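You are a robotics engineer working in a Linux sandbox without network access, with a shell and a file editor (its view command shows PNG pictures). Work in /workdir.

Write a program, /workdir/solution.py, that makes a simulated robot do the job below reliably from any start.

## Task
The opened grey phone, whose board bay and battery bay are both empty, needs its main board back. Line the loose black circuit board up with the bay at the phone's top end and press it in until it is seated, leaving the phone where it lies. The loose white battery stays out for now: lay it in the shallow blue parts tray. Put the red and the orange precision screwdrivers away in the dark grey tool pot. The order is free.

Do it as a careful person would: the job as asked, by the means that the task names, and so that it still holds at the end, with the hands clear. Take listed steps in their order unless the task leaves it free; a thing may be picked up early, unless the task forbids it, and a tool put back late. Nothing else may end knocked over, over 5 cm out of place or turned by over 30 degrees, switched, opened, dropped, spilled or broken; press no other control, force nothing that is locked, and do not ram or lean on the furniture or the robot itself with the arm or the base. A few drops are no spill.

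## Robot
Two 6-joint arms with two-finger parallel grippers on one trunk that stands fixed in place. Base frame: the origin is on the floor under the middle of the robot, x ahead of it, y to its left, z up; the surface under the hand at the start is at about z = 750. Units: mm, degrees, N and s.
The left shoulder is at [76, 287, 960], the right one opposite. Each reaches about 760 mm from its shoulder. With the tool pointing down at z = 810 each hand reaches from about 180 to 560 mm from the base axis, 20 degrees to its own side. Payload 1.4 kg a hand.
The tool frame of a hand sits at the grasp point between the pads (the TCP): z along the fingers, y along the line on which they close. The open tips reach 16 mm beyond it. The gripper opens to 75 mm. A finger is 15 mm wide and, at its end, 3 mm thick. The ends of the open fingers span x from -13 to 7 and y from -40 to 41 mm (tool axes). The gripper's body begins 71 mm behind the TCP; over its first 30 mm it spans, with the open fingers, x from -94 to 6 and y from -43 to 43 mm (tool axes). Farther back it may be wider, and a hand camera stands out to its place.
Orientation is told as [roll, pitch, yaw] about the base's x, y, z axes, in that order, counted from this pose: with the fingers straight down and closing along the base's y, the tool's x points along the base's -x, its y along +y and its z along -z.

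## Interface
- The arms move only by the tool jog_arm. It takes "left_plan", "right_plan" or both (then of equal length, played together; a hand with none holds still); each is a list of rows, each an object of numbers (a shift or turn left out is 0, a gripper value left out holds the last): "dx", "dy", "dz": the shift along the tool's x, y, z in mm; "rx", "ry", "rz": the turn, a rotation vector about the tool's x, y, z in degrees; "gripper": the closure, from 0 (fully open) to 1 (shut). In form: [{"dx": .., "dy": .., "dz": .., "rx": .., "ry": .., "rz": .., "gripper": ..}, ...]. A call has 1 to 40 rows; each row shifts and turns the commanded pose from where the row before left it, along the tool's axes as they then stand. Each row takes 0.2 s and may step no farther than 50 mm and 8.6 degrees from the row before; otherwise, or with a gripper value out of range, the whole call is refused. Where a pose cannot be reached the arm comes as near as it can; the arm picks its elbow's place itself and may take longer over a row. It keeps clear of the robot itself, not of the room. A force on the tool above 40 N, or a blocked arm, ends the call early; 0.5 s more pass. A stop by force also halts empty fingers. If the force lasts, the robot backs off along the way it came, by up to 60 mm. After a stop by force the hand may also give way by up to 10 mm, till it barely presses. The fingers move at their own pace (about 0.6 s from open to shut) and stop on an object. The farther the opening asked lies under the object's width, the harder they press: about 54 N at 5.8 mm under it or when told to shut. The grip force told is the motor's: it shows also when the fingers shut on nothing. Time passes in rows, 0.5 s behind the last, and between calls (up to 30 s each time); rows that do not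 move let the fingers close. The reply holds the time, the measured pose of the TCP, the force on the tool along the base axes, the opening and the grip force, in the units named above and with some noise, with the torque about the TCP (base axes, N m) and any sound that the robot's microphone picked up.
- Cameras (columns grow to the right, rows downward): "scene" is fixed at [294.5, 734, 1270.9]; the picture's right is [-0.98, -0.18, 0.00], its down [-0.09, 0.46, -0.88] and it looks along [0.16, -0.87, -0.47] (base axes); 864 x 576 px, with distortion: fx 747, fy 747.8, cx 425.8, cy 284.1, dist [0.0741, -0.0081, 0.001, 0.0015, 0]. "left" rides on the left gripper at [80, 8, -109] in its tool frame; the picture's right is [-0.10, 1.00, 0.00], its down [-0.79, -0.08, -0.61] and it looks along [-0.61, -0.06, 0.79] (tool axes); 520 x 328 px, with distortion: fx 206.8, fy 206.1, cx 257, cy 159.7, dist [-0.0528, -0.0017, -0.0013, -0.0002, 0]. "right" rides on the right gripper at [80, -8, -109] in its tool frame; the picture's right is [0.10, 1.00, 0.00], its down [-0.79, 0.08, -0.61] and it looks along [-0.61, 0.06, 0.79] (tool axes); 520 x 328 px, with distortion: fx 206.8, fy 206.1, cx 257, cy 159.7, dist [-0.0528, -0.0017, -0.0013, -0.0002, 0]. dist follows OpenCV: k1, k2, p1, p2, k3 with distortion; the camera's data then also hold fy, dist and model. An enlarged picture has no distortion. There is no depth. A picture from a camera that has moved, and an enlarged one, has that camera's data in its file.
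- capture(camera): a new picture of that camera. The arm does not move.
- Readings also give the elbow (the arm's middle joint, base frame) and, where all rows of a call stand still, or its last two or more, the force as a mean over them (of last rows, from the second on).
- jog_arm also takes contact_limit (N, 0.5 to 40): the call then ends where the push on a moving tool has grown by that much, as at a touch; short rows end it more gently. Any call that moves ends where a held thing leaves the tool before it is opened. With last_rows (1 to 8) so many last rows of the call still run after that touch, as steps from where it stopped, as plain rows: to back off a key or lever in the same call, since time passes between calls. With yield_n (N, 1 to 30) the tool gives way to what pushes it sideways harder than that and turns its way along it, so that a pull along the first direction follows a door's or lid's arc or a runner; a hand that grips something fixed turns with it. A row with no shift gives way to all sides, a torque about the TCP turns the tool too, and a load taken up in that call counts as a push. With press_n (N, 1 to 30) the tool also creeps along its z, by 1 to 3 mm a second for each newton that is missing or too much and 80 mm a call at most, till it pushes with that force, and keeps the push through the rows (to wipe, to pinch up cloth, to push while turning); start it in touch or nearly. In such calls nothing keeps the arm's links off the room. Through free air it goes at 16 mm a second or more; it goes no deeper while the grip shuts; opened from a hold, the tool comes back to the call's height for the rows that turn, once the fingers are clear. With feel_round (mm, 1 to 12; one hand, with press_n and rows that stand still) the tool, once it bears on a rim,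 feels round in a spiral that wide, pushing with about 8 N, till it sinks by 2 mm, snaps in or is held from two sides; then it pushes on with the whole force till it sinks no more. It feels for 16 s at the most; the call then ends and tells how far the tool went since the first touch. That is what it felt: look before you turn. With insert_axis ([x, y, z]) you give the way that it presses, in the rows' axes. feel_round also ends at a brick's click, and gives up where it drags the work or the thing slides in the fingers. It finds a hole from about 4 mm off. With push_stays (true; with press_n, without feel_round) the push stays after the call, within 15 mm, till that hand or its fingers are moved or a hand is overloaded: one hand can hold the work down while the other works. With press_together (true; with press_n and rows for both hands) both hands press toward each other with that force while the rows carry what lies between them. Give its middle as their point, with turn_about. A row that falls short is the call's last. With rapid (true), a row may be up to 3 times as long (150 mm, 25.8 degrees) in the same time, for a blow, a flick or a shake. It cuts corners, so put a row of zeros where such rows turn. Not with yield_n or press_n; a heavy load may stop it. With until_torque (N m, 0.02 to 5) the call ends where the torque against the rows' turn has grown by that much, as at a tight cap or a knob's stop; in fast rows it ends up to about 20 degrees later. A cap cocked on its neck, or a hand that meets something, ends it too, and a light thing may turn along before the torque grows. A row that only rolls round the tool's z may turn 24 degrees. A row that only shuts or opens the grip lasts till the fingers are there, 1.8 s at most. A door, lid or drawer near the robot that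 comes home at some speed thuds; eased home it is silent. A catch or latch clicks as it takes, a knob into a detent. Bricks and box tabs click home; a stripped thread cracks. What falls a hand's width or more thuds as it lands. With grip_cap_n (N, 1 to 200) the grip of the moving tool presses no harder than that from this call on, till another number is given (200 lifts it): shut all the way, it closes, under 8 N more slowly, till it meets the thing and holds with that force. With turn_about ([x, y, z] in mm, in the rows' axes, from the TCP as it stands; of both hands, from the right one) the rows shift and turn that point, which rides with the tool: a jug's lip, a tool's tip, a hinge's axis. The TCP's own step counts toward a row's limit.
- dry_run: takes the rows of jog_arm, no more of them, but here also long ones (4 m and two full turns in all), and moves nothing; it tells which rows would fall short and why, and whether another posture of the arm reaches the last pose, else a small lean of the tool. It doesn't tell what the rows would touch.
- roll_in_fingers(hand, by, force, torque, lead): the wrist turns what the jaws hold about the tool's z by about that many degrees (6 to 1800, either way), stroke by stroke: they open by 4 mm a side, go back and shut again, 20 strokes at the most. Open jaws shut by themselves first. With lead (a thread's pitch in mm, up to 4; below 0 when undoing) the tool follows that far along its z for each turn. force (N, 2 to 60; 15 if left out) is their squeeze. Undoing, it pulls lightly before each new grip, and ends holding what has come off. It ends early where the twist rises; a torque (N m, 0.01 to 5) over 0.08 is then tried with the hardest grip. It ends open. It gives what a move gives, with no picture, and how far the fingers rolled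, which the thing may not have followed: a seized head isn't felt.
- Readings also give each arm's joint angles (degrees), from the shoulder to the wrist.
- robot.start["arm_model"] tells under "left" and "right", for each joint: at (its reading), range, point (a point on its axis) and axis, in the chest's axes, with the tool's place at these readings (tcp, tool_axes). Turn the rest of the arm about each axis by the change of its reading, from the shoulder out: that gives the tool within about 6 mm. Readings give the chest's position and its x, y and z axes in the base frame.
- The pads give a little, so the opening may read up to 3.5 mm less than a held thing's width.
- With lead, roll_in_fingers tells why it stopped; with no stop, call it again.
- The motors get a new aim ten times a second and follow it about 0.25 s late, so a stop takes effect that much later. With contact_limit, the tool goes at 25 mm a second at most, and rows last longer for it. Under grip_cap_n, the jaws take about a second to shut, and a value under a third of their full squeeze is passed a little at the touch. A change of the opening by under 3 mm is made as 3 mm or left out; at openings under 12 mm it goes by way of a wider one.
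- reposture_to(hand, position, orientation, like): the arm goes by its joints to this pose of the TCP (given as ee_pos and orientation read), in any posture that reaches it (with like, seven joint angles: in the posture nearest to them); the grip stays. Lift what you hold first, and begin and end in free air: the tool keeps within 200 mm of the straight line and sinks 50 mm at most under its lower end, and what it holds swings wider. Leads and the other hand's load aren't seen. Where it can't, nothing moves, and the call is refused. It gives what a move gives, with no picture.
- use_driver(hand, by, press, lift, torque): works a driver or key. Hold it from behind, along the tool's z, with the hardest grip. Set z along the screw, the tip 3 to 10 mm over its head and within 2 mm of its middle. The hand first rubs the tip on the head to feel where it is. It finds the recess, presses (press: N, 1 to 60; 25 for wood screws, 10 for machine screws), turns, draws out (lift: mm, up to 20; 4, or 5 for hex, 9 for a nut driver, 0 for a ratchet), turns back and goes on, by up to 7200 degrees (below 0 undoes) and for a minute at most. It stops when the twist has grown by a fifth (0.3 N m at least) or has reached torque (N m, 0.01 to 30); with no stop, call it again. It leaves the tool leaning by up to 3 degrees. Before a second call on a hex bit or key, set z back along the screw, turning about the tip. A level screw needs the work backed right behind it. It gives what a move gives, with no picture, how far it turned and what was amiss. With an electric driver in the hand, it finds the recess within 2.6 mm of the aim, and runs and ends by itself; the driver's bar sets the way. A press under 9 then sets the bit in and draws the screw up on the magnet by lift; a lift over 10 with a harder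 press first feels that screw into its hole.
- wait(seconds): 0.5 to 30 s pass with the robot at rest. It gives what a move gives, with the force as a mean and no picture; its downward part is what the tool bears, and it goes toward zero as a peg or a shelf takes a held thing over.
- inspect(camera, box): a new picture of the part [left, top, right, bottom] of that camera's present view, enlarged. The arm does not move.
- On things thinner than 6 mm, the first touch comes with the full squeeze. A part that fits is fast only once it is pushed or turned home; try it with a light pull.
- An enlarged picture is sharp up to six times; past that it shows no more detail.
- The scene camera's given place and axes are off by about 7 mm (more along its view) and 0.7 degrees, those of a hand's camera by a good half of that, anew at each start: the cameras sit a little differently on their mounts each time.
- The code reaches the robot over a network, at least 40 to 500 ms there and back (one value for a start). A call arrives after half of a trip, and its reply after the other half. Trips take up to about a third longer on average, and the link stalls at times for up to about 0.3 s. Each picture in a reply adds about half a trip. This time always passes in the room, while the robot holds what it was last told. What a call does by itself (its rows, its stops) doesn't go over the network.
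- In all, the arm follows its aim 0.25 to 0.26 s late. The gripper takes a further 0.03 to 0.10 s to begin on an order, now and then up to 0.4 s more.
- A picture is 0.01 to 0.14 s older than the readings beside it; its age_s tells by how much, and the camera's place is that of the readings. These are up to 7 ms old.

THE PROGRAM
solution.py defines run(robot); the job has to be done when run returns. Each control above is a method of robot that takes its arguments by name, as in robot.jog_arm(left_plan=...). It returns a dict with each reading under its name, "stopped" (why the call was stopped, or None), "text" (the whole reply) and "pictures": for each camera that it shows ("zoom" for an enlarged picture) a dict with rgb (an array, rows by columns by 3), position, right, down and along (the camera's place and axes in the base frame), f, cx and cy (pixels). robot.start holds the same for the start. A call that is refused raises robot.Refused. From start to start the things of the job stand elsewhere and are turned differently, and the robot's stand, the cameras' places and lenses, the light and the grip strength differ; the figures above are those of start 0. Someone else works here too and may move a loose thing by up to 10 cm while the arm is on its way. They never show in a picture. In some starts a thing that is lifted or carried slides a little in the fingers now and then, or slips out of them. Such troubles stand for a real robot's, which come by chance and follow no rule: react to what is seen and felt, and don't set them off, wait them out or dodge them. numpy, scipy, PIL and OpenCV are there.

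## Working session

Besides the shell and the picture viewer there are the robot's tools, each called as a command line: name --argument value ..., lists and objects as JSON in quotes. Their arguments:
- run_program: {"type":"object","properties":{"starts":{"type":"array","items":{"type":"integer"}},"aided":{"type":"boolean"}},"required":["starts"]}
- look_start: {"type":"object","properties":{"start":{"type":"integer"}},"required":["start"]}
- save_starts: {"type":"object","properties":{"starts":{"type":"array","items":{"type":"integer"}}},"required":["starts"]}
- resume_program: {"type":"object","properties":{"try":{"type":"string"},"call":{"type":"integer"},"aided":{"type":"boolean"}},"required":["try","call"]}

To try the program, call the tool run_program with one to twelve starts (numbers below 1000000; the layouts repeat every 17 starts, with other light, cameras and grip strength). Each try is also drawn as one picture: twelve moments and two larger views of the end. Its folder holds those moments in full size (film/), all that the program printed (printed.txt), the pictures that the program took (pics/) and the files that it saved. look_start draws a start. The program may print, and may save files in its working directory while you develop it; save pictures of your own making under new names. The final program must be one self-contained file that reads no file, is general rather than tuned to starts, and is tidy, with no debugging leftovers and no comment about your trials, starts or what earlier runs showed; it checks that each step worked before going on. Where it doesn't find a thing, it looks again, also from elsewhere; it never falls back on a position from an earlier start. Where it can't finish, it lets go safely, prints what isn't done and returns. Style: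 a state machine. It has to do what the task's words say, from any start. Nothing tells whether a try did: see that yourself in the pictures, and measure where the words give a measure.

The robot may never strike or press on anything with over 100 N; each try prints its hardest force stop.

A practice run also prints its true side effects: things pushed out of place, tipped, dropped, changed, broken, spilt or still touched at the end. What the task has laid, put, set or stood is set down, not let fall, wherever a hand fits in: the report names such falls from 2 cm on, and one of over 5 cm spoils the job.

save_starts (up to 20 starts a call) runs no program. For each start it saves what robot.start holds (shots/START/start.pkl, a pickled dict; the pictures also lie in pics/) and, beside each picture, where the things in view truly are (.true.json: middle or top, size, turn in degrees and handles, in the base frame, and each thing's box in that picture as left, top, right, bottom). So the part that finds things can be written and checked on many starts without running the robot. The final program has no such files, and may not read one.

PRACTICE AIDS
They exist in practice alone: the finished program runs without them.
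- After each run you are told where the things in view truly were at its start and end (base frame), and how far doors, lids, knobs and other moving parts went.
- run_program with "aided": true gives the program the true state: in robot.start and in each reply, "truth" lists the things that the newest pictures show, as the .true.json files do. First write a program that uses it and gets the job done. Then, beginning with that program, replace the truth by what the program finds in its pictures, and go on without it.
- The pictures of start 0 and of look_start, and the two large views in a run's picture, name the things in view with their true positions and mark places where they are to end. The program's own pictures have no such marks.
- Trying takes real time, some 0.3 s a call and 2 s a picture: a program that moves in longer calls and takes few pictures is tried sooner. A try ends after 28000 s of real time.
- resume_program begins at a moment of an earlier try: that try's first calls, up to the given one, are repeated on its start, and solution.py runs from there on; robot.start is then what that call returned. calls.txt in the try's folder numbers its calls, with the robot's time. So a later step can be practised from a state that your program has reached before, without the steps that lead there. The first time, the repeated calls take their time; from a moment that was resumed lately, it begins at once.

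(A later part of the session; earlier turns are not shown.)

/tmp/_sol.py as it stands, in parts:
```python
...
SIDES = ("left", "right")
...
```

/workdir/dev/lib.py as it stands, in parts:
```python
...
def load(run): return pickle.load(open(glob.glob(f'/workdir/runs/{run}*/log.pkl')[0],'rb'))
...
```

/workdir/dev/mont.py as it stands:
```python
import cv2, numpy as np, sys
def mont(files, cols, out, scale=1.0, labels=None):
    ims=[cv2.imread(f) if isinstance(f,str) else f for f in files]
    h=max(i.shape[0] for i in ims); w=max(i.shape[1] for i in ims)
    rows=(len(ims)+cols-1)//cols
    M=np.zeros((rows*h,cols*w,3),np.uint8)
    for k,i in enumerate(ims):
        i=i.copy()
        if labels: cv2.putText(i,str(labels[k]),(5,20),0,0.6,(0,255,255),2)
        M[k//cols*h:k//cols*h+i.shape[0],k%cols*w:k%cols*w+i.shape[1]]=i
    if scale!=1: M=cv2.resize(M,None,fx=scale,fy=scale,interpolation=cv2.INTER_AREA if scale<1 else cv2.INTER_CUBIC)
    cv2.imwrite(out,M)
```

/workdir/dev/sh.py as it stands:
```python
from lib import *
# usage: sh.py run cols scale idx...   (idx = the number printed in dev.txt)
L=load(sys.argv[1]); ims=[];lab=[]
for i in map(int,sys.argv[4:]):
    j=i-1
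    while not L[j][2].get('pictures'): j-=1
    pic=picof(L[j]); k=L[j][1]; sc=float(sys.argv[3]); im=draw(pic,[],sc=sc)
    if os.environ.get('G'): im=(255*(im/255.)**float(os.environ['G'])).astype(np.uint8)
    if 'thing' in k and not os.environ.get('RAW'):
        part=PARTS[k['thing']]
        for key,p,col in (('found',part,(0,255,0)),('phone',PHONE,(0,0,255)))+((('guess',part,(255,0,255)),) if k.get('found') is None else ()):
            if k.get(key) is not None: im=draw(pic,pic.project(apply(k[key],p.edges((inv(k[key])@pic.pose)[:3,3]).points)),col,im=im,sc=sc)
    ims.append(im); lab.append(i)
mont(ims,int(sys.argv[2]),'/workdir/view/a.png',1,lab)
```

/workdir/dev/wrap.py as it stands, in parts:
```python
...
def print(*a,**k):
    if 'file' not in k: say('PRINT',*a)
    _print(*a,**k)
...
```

run_program --starts '[22,42,43,44,45,46]' --aided true

```text
start 22: the program ran to its end; ended at 349 s after 234 calls; force stops 0; side effects: none; picture: runs/019_start22/film.png
truly, at the start (base frame, mm): red precision screwdriver middle [299.0, 256.0, 754.0], turned -90.0 degrees; grey tool pot middle [480.0, 243.0, 790.0], turned -172.0 degrees; orange precision screwdriver middle [414.0, -21.0, 755.0], turned -8.0 degrees; white phone battery middle [430.0, -99.0, 752.0], turned 0.0 degrees; blue parts tray top [324.0, -246.0, 752.0], turned -146.0 degrees; opened grey phone middle [232.0, 20.0, 753.0], turned -90.0 degrees; loudspeaker module middle [168.0, 0.0, 754.0], turned -90.0 degrees; black main board middle [419.0, 160.0, 752.0], turned -90.0 degrees; blue parts tray middle [324.0, -246.0, 758.0], turned -142.0 degrees; blue bottle cap middle [538.0, 429.0, 1061.0], turned -50.0 degrees; large water bottle middle [538.0,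 429.0, 907.0], turned -50.0 degrees; used tissue wad middle [596.0, -51.0, 753.0]; short side strap middle [522.0, -309.0, 757.0]; green main board middle [616.0, -150.0, 755.0], turned 112.0 degrees
truly, at the end (base frame, mm): red precision screwdriver middle [488.0, 243.0, 796.0], turned -111.0 degrees; grey tool pot middle [485.0, 242.0, 790.0], turned -173.0 degrees; orange precision screwdriver middle [484.0, 248.0, 798.0], turned -7.0 degrees; white phone battery middle [327.0, -246.0, 756.0], turned -52.0 degrees; blue parts tray top [325.0, -247.0, 752.0], turned -146.0 degrees; opened grey phone middle [232.0, 20.0, 753.0], turned -90.0 degrees; blue bottle cap middle [538.0, 429.0, 1061.0], turned -50.0 degrees; large water bottle middle [538.0, 429.0, 907.0], turned -50.0 degrees; blue parts tray middle [325.0, -247.0, 758.0], turned -142.0 degrees; black head mount plate middle [524.0, -345.0, 758.0], turned -86.0 degrees
truly, parts that move: clear swing hood turns from 0 (shut) to 72 (open) degrees: -0 at the start, -0 to -0 on the way, -0 at the end; watch bracelet end turns from 0 (shut) to 100 (open) degrees: -0 at the start, -0 to -0 on the way, -0 at the end
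all is done

start 42: the program ran to its end; ended at 311 s after 233 calls; force stops 0; side effects: none; picture: runs/019_start42/film.png
truly, at the start (base frame, mm): red precision screwdriver middle [349.0, 156.0, 754.0], turned -90.0 degrees; grey tool pot middle [602.0, 167.0, 790.0], turned 59.0 degrees; orange precision screwdriver middle [464.0, -121.0, 755.0], turned -8.0 degrees; white phone battery middle [480.0, -199.0, 752.0], turned 0.0 degrees; blue parts tray top [299.0, -297.0, 752.0], turned -63.0 degrees; opened grey phone middle [282.0, -80.0, 753.0], turned -90.0 degrees; loudspeaker module middle [218.0, -100.0, 754.0], turned -90.0 degrees; blue parts tray middle [299.0, -297.0, 758.0], turned -60.0 degrees; blue bottle cap middle [588.0, 329.0, 1061.0], turned -50.0 degrees; large water bottle middle [588.0, 329.0, 907.0], turned -50.0 degrees; black main board middle [469.0, 60.0, 752.0], turned -90.0 degrees; used tissue wad middle [646.0, -151.0, 753.0]
truly, at the end (base frame, mm): red precision screwdriver middle [605.0, 167.0, 796.0], turned 23.0 degrees; grey tool pot middle [603.0, 167.0, 790.0], turned 59.0 degrees; orange precision screwdriver middle [606.0, 175.0, 798.0], turned 115.0 degrees; white phone battery middle [294.0, -300.0, 756.0], turned -150.0 degrees; blue parts tray top [299.0, -297.0, 752.0], turned -63.0 degrees; opened grey phone middle [279.0, -80.0, 753.0], turned -89.0 degrees; blue parts tray middle [299.0, -297.0, 758.0], turned -60.0 degrees; blue bottle cap middle [588.0, 329.0, 1061.0], turned -50.0 degrees; large water bottle middle [588.0, 329.0, 907.0], turned -50.0 degrees
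truly, parts that move: clear swing hood turns from 0 (shut) to 72 (open) degrees: -0 at the start, -0 to -0 on the way, -0 at the end; watch bracelet end turns from 0 (shut) to 100 (open) degrees: -0 at the start, -0 to -0 on the way, -0 at the end
approach: there is no clear way
recover: the orange screwdriver is not where it was
approach: there is no clear way
recover: the battery is not where it was
all is done

start 43: the program ran to its end; ended at 251 s after 183 calls; force stops 0; side effects: none; picture: runs/019_start43/film.png
truly, at the start (base frame, mm): red precision screwdriver middle [299.0, 156.0, 754.0], turned -90.0 degrees; grey tool pot middle [502.0, 164.0, 790.0], turned 50.0 degrees; orange precision screwdriver middle [414.0, -121.0, 755.0], turned -8.0 degrees; white phone battery middle [430.0, -199.0, 752.0], turned 0.0 degrees; blue parts tray top [386.0, -320.0, 752.0], turned -26.0 degrees; opened grey phone middle [232.0, -80.0, 753.0], turned -90.0 degrees; blue bottle cap middle [538.0, 329.0, 1061.0], turned -50.0 degrees; loudspeaker module middle [168.0, -100.0, 754.0], turned -90.0 degrees; large water bottle middle [538.0, 329.0, 907.0], turned -50.0 degrees; blue parts tray middle [386.0, -320.0, 758.0], turned -23.0 degrees; black main board middle [419.0, 60.0, 752.0], turned -90.0 degrees; used tissue wad middle [596.0, -151.0, 753.0]; short side strap middle [522.0, -409.0, 757.0]; green main board middle [616.0, -250.0, 755.0], turned 112.0 degrees
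truly, at the end (base frame, mm): red precision screwdriver middle [502.0, 167.0, 796.0], turned -43.0 degrees; grey tool pot middle [502.0, 164.0, 790.0], turned 51.0 degrees; orange precision screwdriver middle [495.0, 171.0, 799.0], turned 91.0 degrees; white phone battery middle [387.0, -325.0, 756.0], turned -112.0 degrees; blue parts tray top [386.0, -320.0, 752.0], turned -26.0 degrees; opened grey phone middle [232.0, -80.0, 753.0], turned -90.0 degrees; blue parts tray middle [386.0, -320.0, 758.0], turned -23.0 degrees; blue bottle cap middle [538.0, 329.0, 1061.0], turned -50.0 degrees; large water bottle middle [538.0, 329.0, 907.0], turned -50.0 degrees; black head mount plate middle [524.0, -445.0, 758.0], turned -86.0 degrees; short side strap middle [522.0, -409.0, 757.0]
truly, parts that move: clear swing hood turns from 0 (shut) to 72 (open) degrees: -0 at the start, -0 to -0 on the way, -0 at the end; watch bracelet end turns from 0 (shut) to 100 (open) degrees: -0 at the start, -0 to -0 on the way, -0 at the end; black phone power key slides from 0 (shut) to 1 (open) mm: -0 at the start, -0 to -0 on the way, -0 at the end
all is done

start 44: the program ran to its end; ended at 384 s after 268 calls; force stops 0; side effects: none; picture: runs/019_start44/film.png
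truly, at the start (base frame, mm): red precision screwdriver middle [449.0, 206.0, 754.0], turned -90.0 degrees; grey tool pot middle [733.0, 230.0, 790.0], turned -115.0 degrees; orange precision screwdriver middle [564.0, -71.0, 755.0], turned -8.0 degrees; white phone battery middle [580.0, -149.0, 752.0], turned 0.0 degrees; blue parts tray top [392.0, -188.0, 752.0], turned -85.0 degrees; opened grey phone middle [382.0, -30.0, 753.0], turned -90.0 degrees; loudspeaker module middle [318.0, -50.0, 754.0], turned -90.0 degrees; blue parts tray middle [392.0, -188.0, 758.0], turned -82.0 degrees; blue bottle cap middle [688.0, 379.0, 1061.0], turned -50.0 degrees
truly, at the end (base frame, mm): red precision screwdriver middle [735.0, 233.0, 796.0], turned -39.0 degrees; grey tool pot middle [734.0, 230.0, 790.0], turned -115.0 degrees; orange precision screwdriver middle [730.0, 239.0, 796.0], turned 77.0 degrees; white phone battery middle [392.0, -185.0, 756.0], turned 9.0 degrees; blue parts tray top [392.0, -188.0, 752.0], turned -85.0 degrees; opened grey phone middle [380.0, -28.0, 753.0], turned -91.0 degrees
truly, parts that move: grey phone power key slides from 0 (shut) to 1 (open) mm: -0 at the start, -0 to -0 on the way, -0 at the end; clear swing hood turns from 0 (shut) to 72 (open) degrees: -0 at the start, -0 to -0 on the way, -0 at the end; watch bracelet end turns from 0 (shut) to 100 (open) degrees: -0 at the start, -0 to -0 on the way, -0 at the end
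all is done

start 45: the program ran to its end; ended at 328 s after 224 calls; force stops 0; side effects: none; picture: runs/019_start45/film.png
truly, at the start (base frame, mm): red precision screwdriver middle [399.0, 306.0, 754.0], turned -90.0 degrees; grey tool pot middle [735.0, 345.0, 790.0], turned -101.0 degrees; orange precision screwdriver middle [514.0, 30.0, 755.0], turned -8.0 degrees; white phone battery middle [530.0, -49.0, 752.0], turned 0.0 degrees; blue parts tray top [377.0, -94.0, 752.0], turned 88.0 degrees; opened grey phone middle [332.0, 70.0, 753.0], turned -90.0 degrees; blue parts tray middle [377.0, -94.0, 758.0], turned 92.0 degrees; black head mount plate middle [624.0, -294.0, 758.0], turned -86.0 degrees; short side strap middle [622.0, -259.0, 757.0]; black head strap middle [668.0, -296.0, 759.0]; loudspeaker module middle [268.0, 50.0, 754.0], turned -90.0 degrees; light blue taped cable middle [636.0, -453.0, 713.0]; black main board middle [519.0, 210.0, 752.0], turned -90.0 degrees; green main board middle [716.0, -100.0, 755.0], turned 112.0 degrees; purple back cover middle [765.0, -214.0, 758.0], turned 89.0 degrees; dark blue phone middle [764.0, -205.0, 754.0], turned 90.0 degrees
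truly, at the end (base frame, mm): red precision screwdriver middle [740.0, 342.0, 796.0], turned -142.0 degrees; grey tool pot middle [736.0, 346.0, 790.0], turned -101.0 degrees; orange precision screwdriver middle [741.0, 352.0, 798.0], turned 155.0 degrees; white phone battery middle [378.0, -93.0, 756.0], turned -178.0 degrees; blue parts tray top [377.0, -94.0, 752.0], turned 88.0 degrees; opened grey phone middle [332.0, 70.0, 753.0], turned -90.0 degrees
truly, parts that move: black phone power key slides from 0 (shut) to 1 (open) mm: -0 at the start, -0 to -0 on the way, -0 at the end; blue phone power key slides from 0 (shut) to 1 (open) mm: -0 at the start, -0 to -0 on the way, -0 at the end; clear swing hood turns from 0 (shut) to 72 (open) degrees: -0 at the start, -0 to -0 on the way, -0 at the end; grey phone power key slides from 0 (shut) to 1 (open) mm: -0 at the start, -0 to -0 on the way, -0 at the end; watch bracelet end turns from 0 (shut) to 100 (open) degrees: -0 at the start, -0 to -0 on the way, -0 at the end
all is done

start 46: the program ran to its end; ended at 397 s after 268 calls; force stops 0; side effects: none; picture: runs/019_start46/film.png
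truly, at the start (base frame, mm): red precision screwdriver middle [349.0, 156.0, 754.0], turned -90.0 degrees; grey tool pot middle [585.0, 201.0, 790.0], turned 32.0 degrees; orange precision screwdriver middle [464.0, -121.0, 755.0], turned -8.0 degrees; white phone battery middle [480.0, -199.0, 752.0], turned 0.0 degrees; blue parts tray top [310.0, -340.0, 752.0], turned -74.0 degrees; opened grey phone middle [282.0, -80.0, 753.0], turned -90.0 degrees; loudspeaker module middle [218.0, -100.0, 754.0], turned -90.0 degrees; blue parts tray middle [310.0, -340.0, 758.0], turned -71.0 degrees; black main board middle [469.0, 60.0, 752.0], turned -90.0 degrees; blue bottle cap middle [588.0, 329.0, 1061.0], turned -50.0 degrees; used tissue wad middle [646.0, -151.0, 753.0]; large water bottle middle [588.0, 329.0, 907.0], turned -50.0 degrees
truly, at the end (base frame, mm): red precision screwdriver middle [589.0, 199.0, 796.0], turned -127.0 degrees; grey tool pot middle [586.0, 201.0, 790.0], turned 32.0 degrees; orange precision screwdriver middle [585.0, 207.0, 796.0], turned 8.0 degrees; white phone battery middle [310.0, -343.0, 756.0], turned -161.0 degrees; blue parts tray top [310.0, -340.0, 752.0], turned -74.0 degrees; opened grey phone middle [282.0, -81.0, 753.0], turned -91.0 degrees; blue parts tray middle [310.0, -340.0, 758.0], turned -70.0 degrees; blue bottle cap middle [588.0, 329.0, 1061.0], turned -50.0 degrees; black head mount plate middle [574.0, -445.0, 758.0], turned -86.0 degrees; short side strap middle [572.0, -409.0, 757.0]
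truly, parts that move: clear swing hood turns from 0 (shut) to 72 (open) degrees: -0 at the start, -0 to -0 on the way, -0 at the end; grey phone power key slides from 0 (shut) to 1 (open) mm: -0 at the start, -0 to -0 on the way, -0 at the end; watch bracelet end turns from 0 (shut) to 100 (open) degrees: -0 at the start, -0 to -0 on the way, -0 at the end
line_up: stopped in row 1 (left hand): the held thing left the tool; the commanded pose is now the measured one
recover: the main board is not where it was
approach: the phone is not where it was
all is done
```

```bash
cd /workdir; python3 dev/s.py 019; grep -h "  bay " runs/019_start{22,42,44,46}/dev.txt | cut -c1-170
```

```text
019_start22 | B@20: a t lu cb p snap23 cb | R@61: a t n n n <76    !! ["right hand out of reach, approached as far as the arm can: > t a a t (h-) ln a t pot cp | O@140: a t t ln a t pot (h-) cp | T@205: a t tray ct n FINISH 
   235 PRINT all is done
   
019_start42 | B@23: a t lu cb p snap19 cb | R@83: a t ln a t pot cp | O@131: a 
   131 PRINT approach: there is no clear way
    RECOVER n n n n 
   137 PRINT recover: the orange screwdriver is not where it was
    a t ln a t pot cp | T@196: a 
   196 PRINT approach: there is no clear way
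    RECOVER n n n n 
   202 PRINT recover: the battery is not where it was
    a t tray ct FINISH 
   234 PRINT all is done
   
019_start43 | B@21: a t lu cb p snap14 cb | R@59: a t ln a t pot cp | O@115: a t t pot cp | T@156: a t tray ct FINISH 
   184 PRINT all is done
   
019_start44 | B@37: a t lu cb p snap20 cb | R@100: a t ln a t pot cp | O@152: a t t ln a t pot cp | T@220: a FETCH a t tray ct FINISH 
   269 PRINT all is done
   
019_start45 | B@43: a t lu cb p snap11 cb | R@76: n n n n n n n a t ln a t pot cp | O@142: a t ln a t pot cp | T@196: a t tray ct FINISH 
   225 PRINT all is done
   
019_start46 | B@25: a t lu 
   50 PRINT line_up: stopped in row 1 (left hand): the held thing left the tool; the commanded pose is now the measured on
    RECOVER n n n n 
   71 PRINT recover: the main board is not where it was
    a n n n n 
   82 PRINT approach: the phone is not where it was
    RECOVER n n n a cb p snap18 cb | R@115: a t ln a t pot cp | O@167: a a t a t t ln a t pot cp | T@240: a t tray ct FINISH 
   269 PRINT all is done
   
 37   bay [-0.3 -2.2 27.0 | 0.6 0.2 -0.6] sup 0.79 sh 0.88 ph sup 0.95 sh 0.44 (array([-1., -2., 25.]), -1.0, 2, [775.0, 782.0])
 43   bay [0.3 0.0 8.4 | -0.1 0.5 0.1] sup 0.73 sh 0.88 ph sup 0.98 sh 0.33 (array([0., 1., 7.]), 0.0, 1, [757.0, 763.0])
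 47   bay [0.7 -1.2 5.0 | -3.0 -0.3 0.3] sup 0.60 sh 1.00 ph sup 0.99 sh 0.41 (array([0., 0., 3.]), 0.0, 0, [754.0, 759.0])
 61   bay [0.8 -0.3 4.3 | -0.5 -0.4 0.0] sup 0.72 sh 1.00 ph sup 0.97 sh 0.50 (array([0., 0., 2.]), 0.0, 0, [753.0, 757.0])
 41   bay [-0.9 -0.5 24.3 | 0.4 0.2 -0.3] sup 0.88 sh 0.89 ph sup 0.88 sh 0.52 (array([-1.,  0., 23.]), 0.0, 1, [773.0, 778.0])
 43   bay [-0.9 -0.6 9.8 | 0.2 0.2 -0.1] sup 0.82 sh 0.89 ph sup 0.84 sh 0.49 (array([-1.,  0.,  8.]), 0.0, 1, [759.0, 764.0])
 55   bay [1.4 -1.6 10.7 | -0.2 -0.1 0.2] sup 0.86 sh 0.89 ph sup 0.97 sh 0.51 (array([ 1., -1.,  9.]), 0.0, 0, [760.0, 764.0])
 61   bay [2.2 -1.3 8.9 | 0.0 0.0 -0.9] sup 0.84 sh 0.89 ph sup 0.96 sh 0.50 (array([1., 0., 7.]), -1.0, 0, [758.0, 763.0])
 66   bay [0.4 -0.0 9.0 | -0.1 0.1 0.1] sup 0.83 sh 0.89 ph sup 0.91 sh 0.50 (array([0., 2., 7.]), 0.0, 0, [758.0, 763.0])
 70   bay [0.9 -0.9 5.2 | -0.4 -1.8 -0.1] sup 0.84 sh 1.00 ph sup 0.97 sh 0.40 (array([0., 1., 3.]), 0.0, 0, [754.0, 759.0])
 83   bay [0.8 -0.7 4.2 | -0.8 -3.5 -0.2] sup 0.81 sh 1.00 ph sup 0.95 sh 0.43 (array([0., 1., 2.]), 0.0, 0, [753.0, 757.0])
 53   bay [1.5 -1.5 25.3 | 0.0 -0.3 0.1] sup 0.86 sh 0.92 ph sup 0.97 sh 0.58 (array([ 1., -1., 23.]), 0.0, 0, [774.0, 779.0])
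 58   bay [-0.3 -1.0 9.4 | -0.0 0.1 -0.0] sup 0.82 sh 0.92 ph sup 0.96 sh 0.52 (array([-1., -1.,  8.]), 0.0, 0, [758.0, 763.0])
 61   bay [-0.6 -1.3 8.7 | -0.0 0.1 -0.1] sup 0.82 sh 0.92 ph sup 0.97 sh 0.51 (array([-1., -1.,  7.]), 0.0, 1, [757.0, 762.0])
 68   bay [2.5 -1.2 9.8 | 0.1 1.0 0.4] sup 0.84 sh 0.92 ph sup 0.97 sh 0.51 (array([ 2., -1.,  8.]), 1.0, 2, [758.0, 764.0])
 72   bay [2.1 1.8 9.7 | 0.0 -0.1 0.3] sup 0.82 sh 0.92 ph sup 0.97 sh 0.51 (array([1., 2., 8.]), 1.0, 1, [758.0, 763.0])
 83   bay [-0.2 -0.2 8.4 | -0.1 -0.0 0.0] sup 0.82 sh 0.92 ph sup 0.97 sh 0.52 (array([-1.,  0.,  6.]), 0.0, 1, [757.0, 762.0])
 87   bay [0.9 -0.6 5.4 | 0.2 -1.3 0.2] sup 0.83 sh 1.00 ph sup 1.00 sh 0.42 (array([ 0., -1.,  3.]), 0.0, 0, [754.0, 759.0])
100   bay [0.8 -0.5 4.4 | 0.1 -3.1 0.4] sup 0.78 sh 1.00 ph sup 1.00 sh 0.48 (array([ 0., -1.,  2.]), 0.0, 0, [753.0, 757.0])
 43   bay [1.2 -2.5 22.4 | -0.1 -0.5 -0.1] sup 0.93 sh 0.90 ph sup 0.95 sh 0.55 (array([ 1., -2., 20.]), 0.0, 0, [771.0, 775.0])
101   bay [1.1 0.4 1.8 | 0.7 -0.7 0.2] sup 0.83 sh 1.00 ph sup 0.83 sh 0.46 (array([ 0., -1.,  3.]), 1.0, 0, [754.0, 759.0])
115   bay [0.6 -0.6 3.6 | 0.8 -0.2 0.3] sup 0.76 sh 1.00 ph sup 0.86 sh 0.63 (array([0., 0., 2.]), 1.0, 0, [753.0, 757.0])
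```

```bash
cd /workdir; awk '$1>=61 && $1<=100' runs/019_start22/dev.txt | cut -c1-220; echo; awk '$1>=76 && $1<=92' runs/019_start45/dev.txt | cut -c1-200;  awk '$1<=43' runs/019_start45/dev.txt | grep red| cut -c1-200; echo; awk '$1>=43 && $1<=101' runs/019_start46/dev.txt | cut -c1-200
```

```text
 61   bay [0.8 -0.3 4.3 | -0.5 -0.4 0.0] sup 0.72 sh 1.00 ph sup 0.97 sh 0.50 (array([0., 0., 2.]), 0.0, 0, [753.0, 757.0])
 61 LOCATE red screwdriver
 61 APPROACH red screwdriver
 61   plan ('right', Grasp(cost=2.25, along=23.0, yaw=180, lean=0, roll=-15, width=7.0, opening=22.25), 'None')
 65   sight r red screwdriver OK m 0.92 None [243.3 259.7 750.0 | 0.0 0.0 4.8]err [-4.9  8. ] true [299, 256, 754] y-90 t88
 65 TAKE red screwdriver
 68   sight r red screwdriver NO m 0.86 None [294.1 264.  754.5]
 69    wide red screwdriver 0.86(266,261) 0.56(316,265) 0.14(210,313)
 70   sight r red screwdriver NO m 0.88 None [266.1 262.  754.5]
 71   sight r red screwdriver NO m 0.80 None [316.1 266.  754.5]
 72   sight r red screwdriver OK m 0.41 None [241.2 259.3 750.0 | 0.0 0.0 4.7]err [-7.   7.5] true [299, 256, 754] y-90 t88
 76    !! ["right hand out of reach, approached as far as the arm can: row 1 (row 1: the arm would meet the robot's body; short by 3.0 mm and 0.0 degrees)"] [3.2, 8.9, 0.1]
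 78   touch [-0.4 -3.2  6.5] [-0.6, 0.5, 3.4]
 80 TAKE red screwdriver
 83   sight r red screwdriver OK m 0.84 None [257.2 259.6 750.0 | 0.0 0.0 5.0]err [9.  8.1] true [299, 256, 754] y-90 t88
 84 APPROACH red screwdriver
 84   plan ('left', Grasp(cost=1.5999999999999999, along=44, yaw=0, lean=14, roll=0, width=7.0, opening=26.0), '[368.1 178.1 750.0 | 0.0 0.0 65.0]')
 89   sight l red screwdriver OK m 0.88 None [239.3 258.2 750.0 | 0.0 0.0 0.5]err [-8.7  2.6] true [299, 256, 754] y-90 t88
 89 APPROACH red screwdriver
 89   plan ('left', Grasp(cost=0.4, along=23.0, yaw=0, lean=0, roll=0, width=7.0, opening=26.0), '[389.5 80.0 750.0 | 0.0 0.0 60.5]')
 92   sight l red screwdriver OK m 0.86 None [238.6 255.1 750.0 | 0.0 0.0 0.5]err [-9.4 -0.4] true [299, 256, 754] y-90 t88
 92 TAKE red screwdriver
 95   sight l red screwdriver OK m 0.88 None [238.8 254.3 750.0 | 0.0 0.0 0.4]err [-9.2 -1.3] true [299, 256, 754] y-90 t88
 99   touch [-0.2  1.7 -1.2] [-0.9, -1.2, 5.8]

 76   bay [0.7 -0.6 3.6 | -0.5 0.1 -0.2] sup 0.76 sh 1.00 ph sup 0.86 sh 0.48 (array([0., 0., 2.]), 0.0, 0, [753.0, 757.0])
 76 LOCATE red screwdriver
 78    wide tool pot 0.23(344,-47) 0.23(216,-151) 0.23(536,192)
 79   sight l tool pot NO m 0.19 sup 0.12 sh 1.00 [344.3 -47.5 830. ]
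 80   sight l tool pot NO m 0.13 None [ 216.3 -151.5  830. ]
 81   sight l tool pot NO m 0.15 None [536.3 192.5 830. ]
 81   bottle None 
 84    wide tool pot 0.23(568,-62) 0.22(332,-100) 0.22(290,67)
 85   sight r tool pot NO m 0.16 sup 0.10 sh 0.93 [568.9 -62.6 830. ]
 86   sight r tool pot NO m 0.15 sup 0.11 sh 1.00 [ 332.9 -100.6  830. ]
 87   sight r tool pot NO m 0.13 None [290.9  67.4 830. ]
 87   bottle [652.0 495.3 750.0 | 0.0 0.0 0.0] err [14.  16.3] true [638, 479, 907] y-50 t0
 90    wide tool pot 0.27(583,433) 0.25(743,343) 0.23(655,169)
 91   sight l tool pot NO m 0.22 sup 0.28 sh 1.00 [583.9 433.7 830. ]
 92   sight l tool pot OK m 0.48 sup 0.99 sh 0.66 [742.7 348.4 750.0 | 0.0 0.0 -1.3]err [7.7 3.4] true [735, 345, 790] y-101 t0
 92   bottle [669.0 486.4 750.0 | 0.0 0.0 0.0] err [31.   7.4] true [638, 479, 1061] y-50 t0
 92 APPROACH red screwdriver
 92   plan ('left', Grasp(cost=0.2, along=44, yaw=0, lean=0, roll=0, width=7.0, opening=26.0), '[439.6 223.1 750.0 | 0.0 0.0 62.1]')
 13    wide red screwdriver 0.79(380,302) 0.47(430,306) 0.15(428,22)
 14   sight l red screwdriver OK m 0.87 None [359.5 304.0 750.0 | 0.0 0.0 2.1]err [11.5 -0.1] true [399, 306, 754] y-90 t88

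 43   bay [1.2 -2.5 22.4 | -0.1 -0.5 -0.1] sup 0.93 sh 0.90 ph sup 0.95 sh 0.55 (array([ 1., -2., 20.]), 0.0, 0, [771.0, 775.0])
 50    !! ['stopped in row 1 (left hand): the held thing left the tool; the commanded pose is now the measured one'] [-5.5, 5.6, 0.9]
 50 PRINT line_up: stopped in row 1 (left hand): the held thing left the tool; the commanded pose is now the measured one
 50 RECOVER main board
 60   touch [-0.6  0.9 -1.5] [3.5, -2.1, 4.6]
 61   release [475.1 53.7 764.1 | 0.2 0.8 1.8] 0.6
 67   sight l main board NO m 0.38 sup 0.06 sh 0.70 [475.3  52.8 751.5]
 68    wide main board 0.39(595,-7) 0.38(543,-69) 0.33(527,-111)
 69   sight l main board NO m 0.34 sup 0.04 sh 0.71 [595.3  -7.2 751.5]
 70   sight l main board NO m 0.34 sup 0.07 sh 0.68 [543.3 -69.2 751.5]
 71   sight l main board NO m 0.34 sup 0.07 sh 1.00 [ 527.3 -111.2  751.5]
 71 PRINT recover: the main board is not where it was
 71 LOCATE main board
 73    wide main board 0.76(348,-82) 0.44(486,-126) 0.39(632,0)
 74   sight l main board OK m 0.64 sup 0.86 sh 1.00 [347.0 -76.8 756.0 | 0.5 -0.0 1.7]err [15.   5.2] true [332, -82, 756] y-90 t0
 74   bottle None 
 74 APPROACH main board
 78   sight r phone NO m 0.33 sup 0.43 sh 0.77 [285.7 -88.3 753.5]
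 79    wide phone 0.32(216,43) 0.30(282,-82) 0.28(474,-175)
 80   sight r phone NO m 0.26 sup 0.07 sh 0.97 [216.7  43.7 753.5]
 81   sight r phone NO m 0.34 sup 0.28 sh 0.77 [282.7 -82.3 753.5]
 82   sight r phone NO m 0.22 sup 0.07 sh 0.89 [ 474.7 -175.3  753.5]
 82 PRINT approach: the phone is not where it was
 82 RECOVER main board
 86   sight r main board OK m 0.68 sup 0.90 sh 0.90 [327.5 -80.7 750.0 | 0.0 0.0 1.9]err [-4.5  1.3] true [332, -82, 756] y-90 t0
 86 LOCATE main board
 89    wide phone 0.55(299,-80) 0.33(227,261) 0.33(227,348)
 90   sight l phone NO m 0.50 sup 0.60 sh 1.00 [299.6 -80.7 753.5]
 91   sight l phone NO m 0.26 sup 0.14 sh 0.91 [227.6 261.3 753.5]
 92   sight l phone NO m 0.27 sup 0.08 sh 1.00 [227.6 348.3 753.5]
 92   bottle None 
 95    wide phone 0.67(276,-80) 0.36(234,-395) 0.34(225,-197)
 96   sight r phone OK m 0.65 sup 0.68 sh 1.00 [325.1 -77.8 750.0 | 0.0 0.0 1.7]err [-7.3  1.8] true [282, -81, 753] y-91 t0
 96   bottle [570.1 364.1 750.0 | 0.0 0.0 0.0] err [-17.9  35.1] true [588, 329, 1061] y-50 t0
 96 APPROACH main board
 99   sight r phone OK m 0.41 sup 0.60 sh 0.86 [327.0 -79.7 750.0 | 0.0 0.0 1.9]err [-5.3 -0.3] true [282, -81, 753] y-91 t0
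100   sight r main board OK m 0.71 sup 0.86 sh 1.00 [325.7 -79.4 752.0 | 0.5 -1.1 1.9]err [-6.3  2.5] true [332, -82, 756] y-90 t0
100 CHECK_BAY main board
101   bay [1.1 0.4 1.8 | 0.7 -0.7 0.2] sup 0.83 sh 1.00 ph sup 0.83 sh 0.46 (array([ 0., -1.,  3.]), 1.0, 0, [754.0, 759.0])
101 PRESS main board
```

```bash
cd /workdir/dev; cat > j1.py <<'E'
from lib import *
for run in sorted(glob.glob('/workdir/runs/01[5-9]*')):
    if not os.path.exists(run+'/log.pkl'): continue
    L=pickle.load(open(run+'/log.pkl','rb')); o=[]
    for s in SIDES:
        J=np.array([r[s+'_joint angles'] for _,_,r in L if s+'_joint angles' in r]); o.append('%s max %.0f'%(s[0],J[:,0].max()))
    for i,(n,k,r) in enumerate(L):
        if 'robot\'s body' in r.get('text',''):
            s='left' if 'left_plan' in k else 'right'; o.append(str((i,s[0],r[s+'_joint angles'],r[s+'_elbow'],r[s+'_ee_pos'])))
    print(run[-11:],o[:4])
print(L[0][2]['arm_model']['left']['range'])
E
python3 j1.py; python3 sh.py 019_start22 3 1 65 68 72 83; cp /workdir/view/a.png /workdir/view/b.png; grep -n "pot" /workdir/runs/019_start45/dev.txt | head -20 | cut -c1-150
```

```text
015_start17 ['l max 50', 'r max 48']
016_start18 ['l max 45', 'r max 49']
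016_start19 ['l max 47', 'r max 42']
016_start20 ['l max 45', 'r max 44', "(71, 'l', [43.3, 28.3, 0.0, 119.5, 25.7, 93.5, 43.1], [166.0, 200.9, 1192.8], [280.8, 64.7, 773.5])", "(72, 'l', [43.3, 28.2, 0.0, 119.5, 25.7, 93.5, 43.1], [165.2, 200.9, 1192.9], [280.6, 64.5, 773.5])"]
016_start21 ['l max 36', 'r max 47']
018_start20 ['l max 45', 'r max 39']
018_start22 ['l max 61', 'r max 66']
018_start23 ['l max 44', 'r max 54']
018_start24 ['l max 46', 'r max 39']
019_start22 ['l max 58', 'r max 72', "(75, 'r', [72.4, 71.3, 0.0, 41.0, 54.4, 83.4, -111.7], [142.0, -43.1, 1044.8], [259.8, 257.4, 773.8])"]
019_start42 ['l max 50', 'r max 49']
019_start43 ['l max 56', 'r max 56']
019_start44 ['l max 42', 'r max 51']
019_start45 ['l max 36', 'r max 39']
019_start46 ['l max 51', 'r max 56']
[[-148.0, 173.0], [-88.0, 118.0], [0.0, 0.0], [2.0, 175.0], [-88.0, 88.0], [2.0, 178.0], [-118.0, 118.0]]
21: 16    wide tool pot 0.24(534,188) 0.24(340,-31) 0.21(644,146)
22: 17   sight l tool pot NO m 0.15 None [534.3 188.9 830. ]
23: 18   sight l tool pot NO m 0.19 sup 0.14 sh 1.00 [340.3 -31.1 830. ]
24: 19   sight l tool pot NO m 0.18 sup 0.23 sh 1.00 [644.3 146.9 830. ]
31: 25    wide tool pot 0.25(199,141) 0.22(327,-344) 0.22(631,-204)
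32: 26   sight r tool pot NO m 0.13 None [199.4 141.7 830. ]
33: 27   sight r tool pot NO m 0.13 None [ 327.4 -344.3  830. ]
34: 28   sight r tool pot NO m 0.18 sup 0.11 sh 1.00 [ 631.4 -204.3  830. ]
36: 31    wide tool pot 0.27(581,431) 0.24(675,179) 0.22(657,-116)
37: 32   sight l tool pot NO m 0.23 sup 0.30 sh 1.00 [581.5 431.9 830. ]
38: 33   sight l tool pot NO m 0.17 sup 0.22 sh 1.00 [675.5 179.9 830. ]
39: 34   sight l tool pot NO m 0.14 None [ 657.5 -116.1  830. ]
41: 37    wide tool pot 0.25(478,-269) 0.24(746,-45) 0.22(544,120)
42: 38   sight r tool pot NO m 0.15 None [ 478.2 -270.   830. ]
43: 39   sight r tool pot NO m 0.19 sup 0.25 sh 1.00 [746.2 -46.  830. ]
44: 40   sight r tool pot NO m 0.15 None [544.2 120.  830. ]
68: 78    wide tool pot 0.23(344,-47) 0.23(216,-151) 0.23(536,192)
69: 79   sight l tool pot NO m 0.19 sup 0.12 sh 1.00 [344.3 -47.5 830. ]
70: 80   sight l tool pot NO m 0.13 None [ 216.3 -151.5  830. ]
71: 81   sight l tool pot NO m 0.15 None [536.3 192.5 830. ]
```

View /workdir/view/b.png

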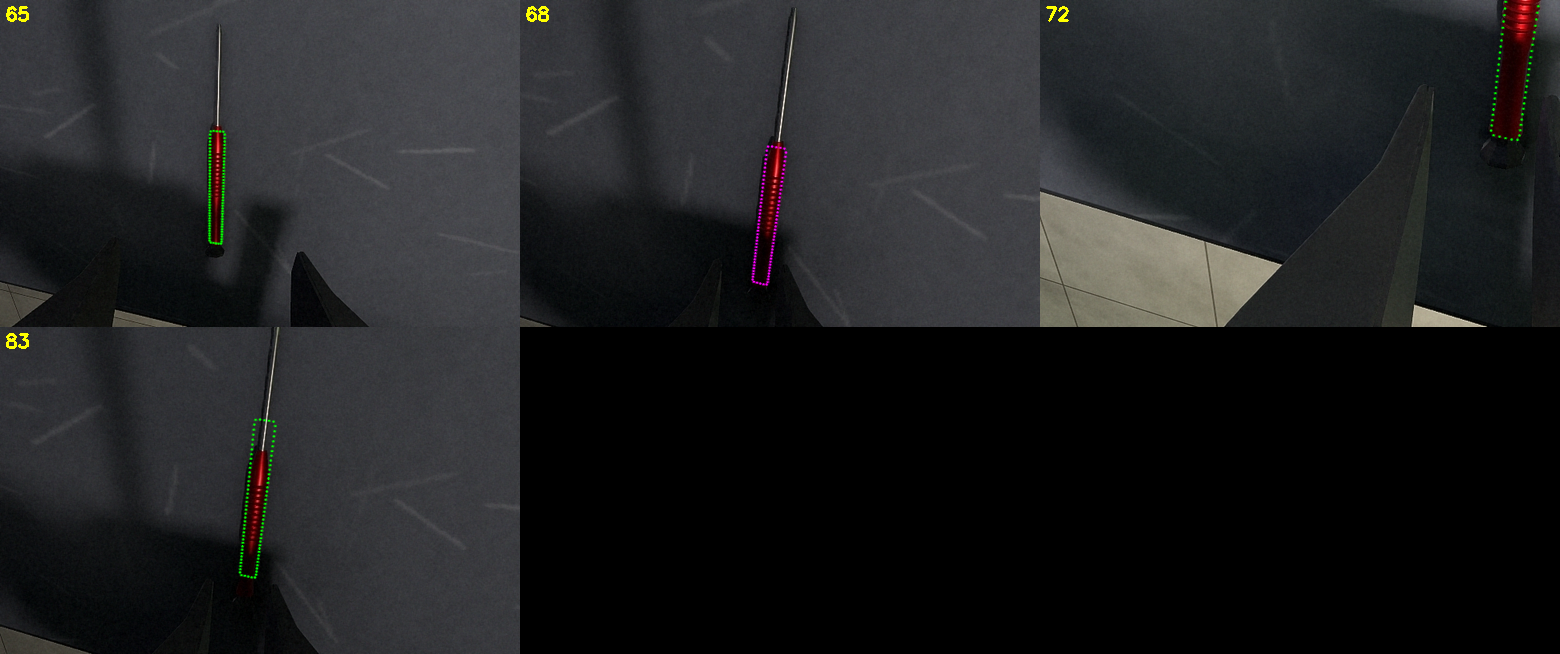

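```bash
cd /workdir/dev; awk '$1<=43' ../runs/019_start45/dev.txt | grep -n "wide phone\|bottle\|fingers" | cut -c1-120; RAW=1 python3 sh.py 019_start45 2 1.5 5 31 90 92
```

```text
2:  1   bottle [642.0 491.6 750.0 | 0.0 0.0 0.0] 
3:  4   fingers sup 0.96 sh 1.00 [-0.2  0.1 -1.4]
4:  5    wide phone 0.71(312,74) 0.34(222,8) 0.30(234,440)
25: 19   bottle None 
26: 22   fingers sup 0.95 sh 1.00 [4.5 2.3 1.7]
35: 28   bottle [650.0 492.1 750.0 | 0.0 0.0 0.0] err [12.  13.1] true [638, 479, 1061] y-50 t0
40: 34   bottle [666.4 484.0 750.0 | 0.0 0.0 0.0] err [28.4  5. ] true [638, 479, 1061] y-50 t0
45: 40   bottle [663.4 502.8 750.0 | 0.0 0.0 0.0] err [25.4 23.8] true [638, 479, 1061] y-50 t0
46: 43   bottle [652.6 480.5 750.0 | 0.0 0.0 0.0] err [14.6  1.5] true [638, 479, 1061] y-50 t0
```

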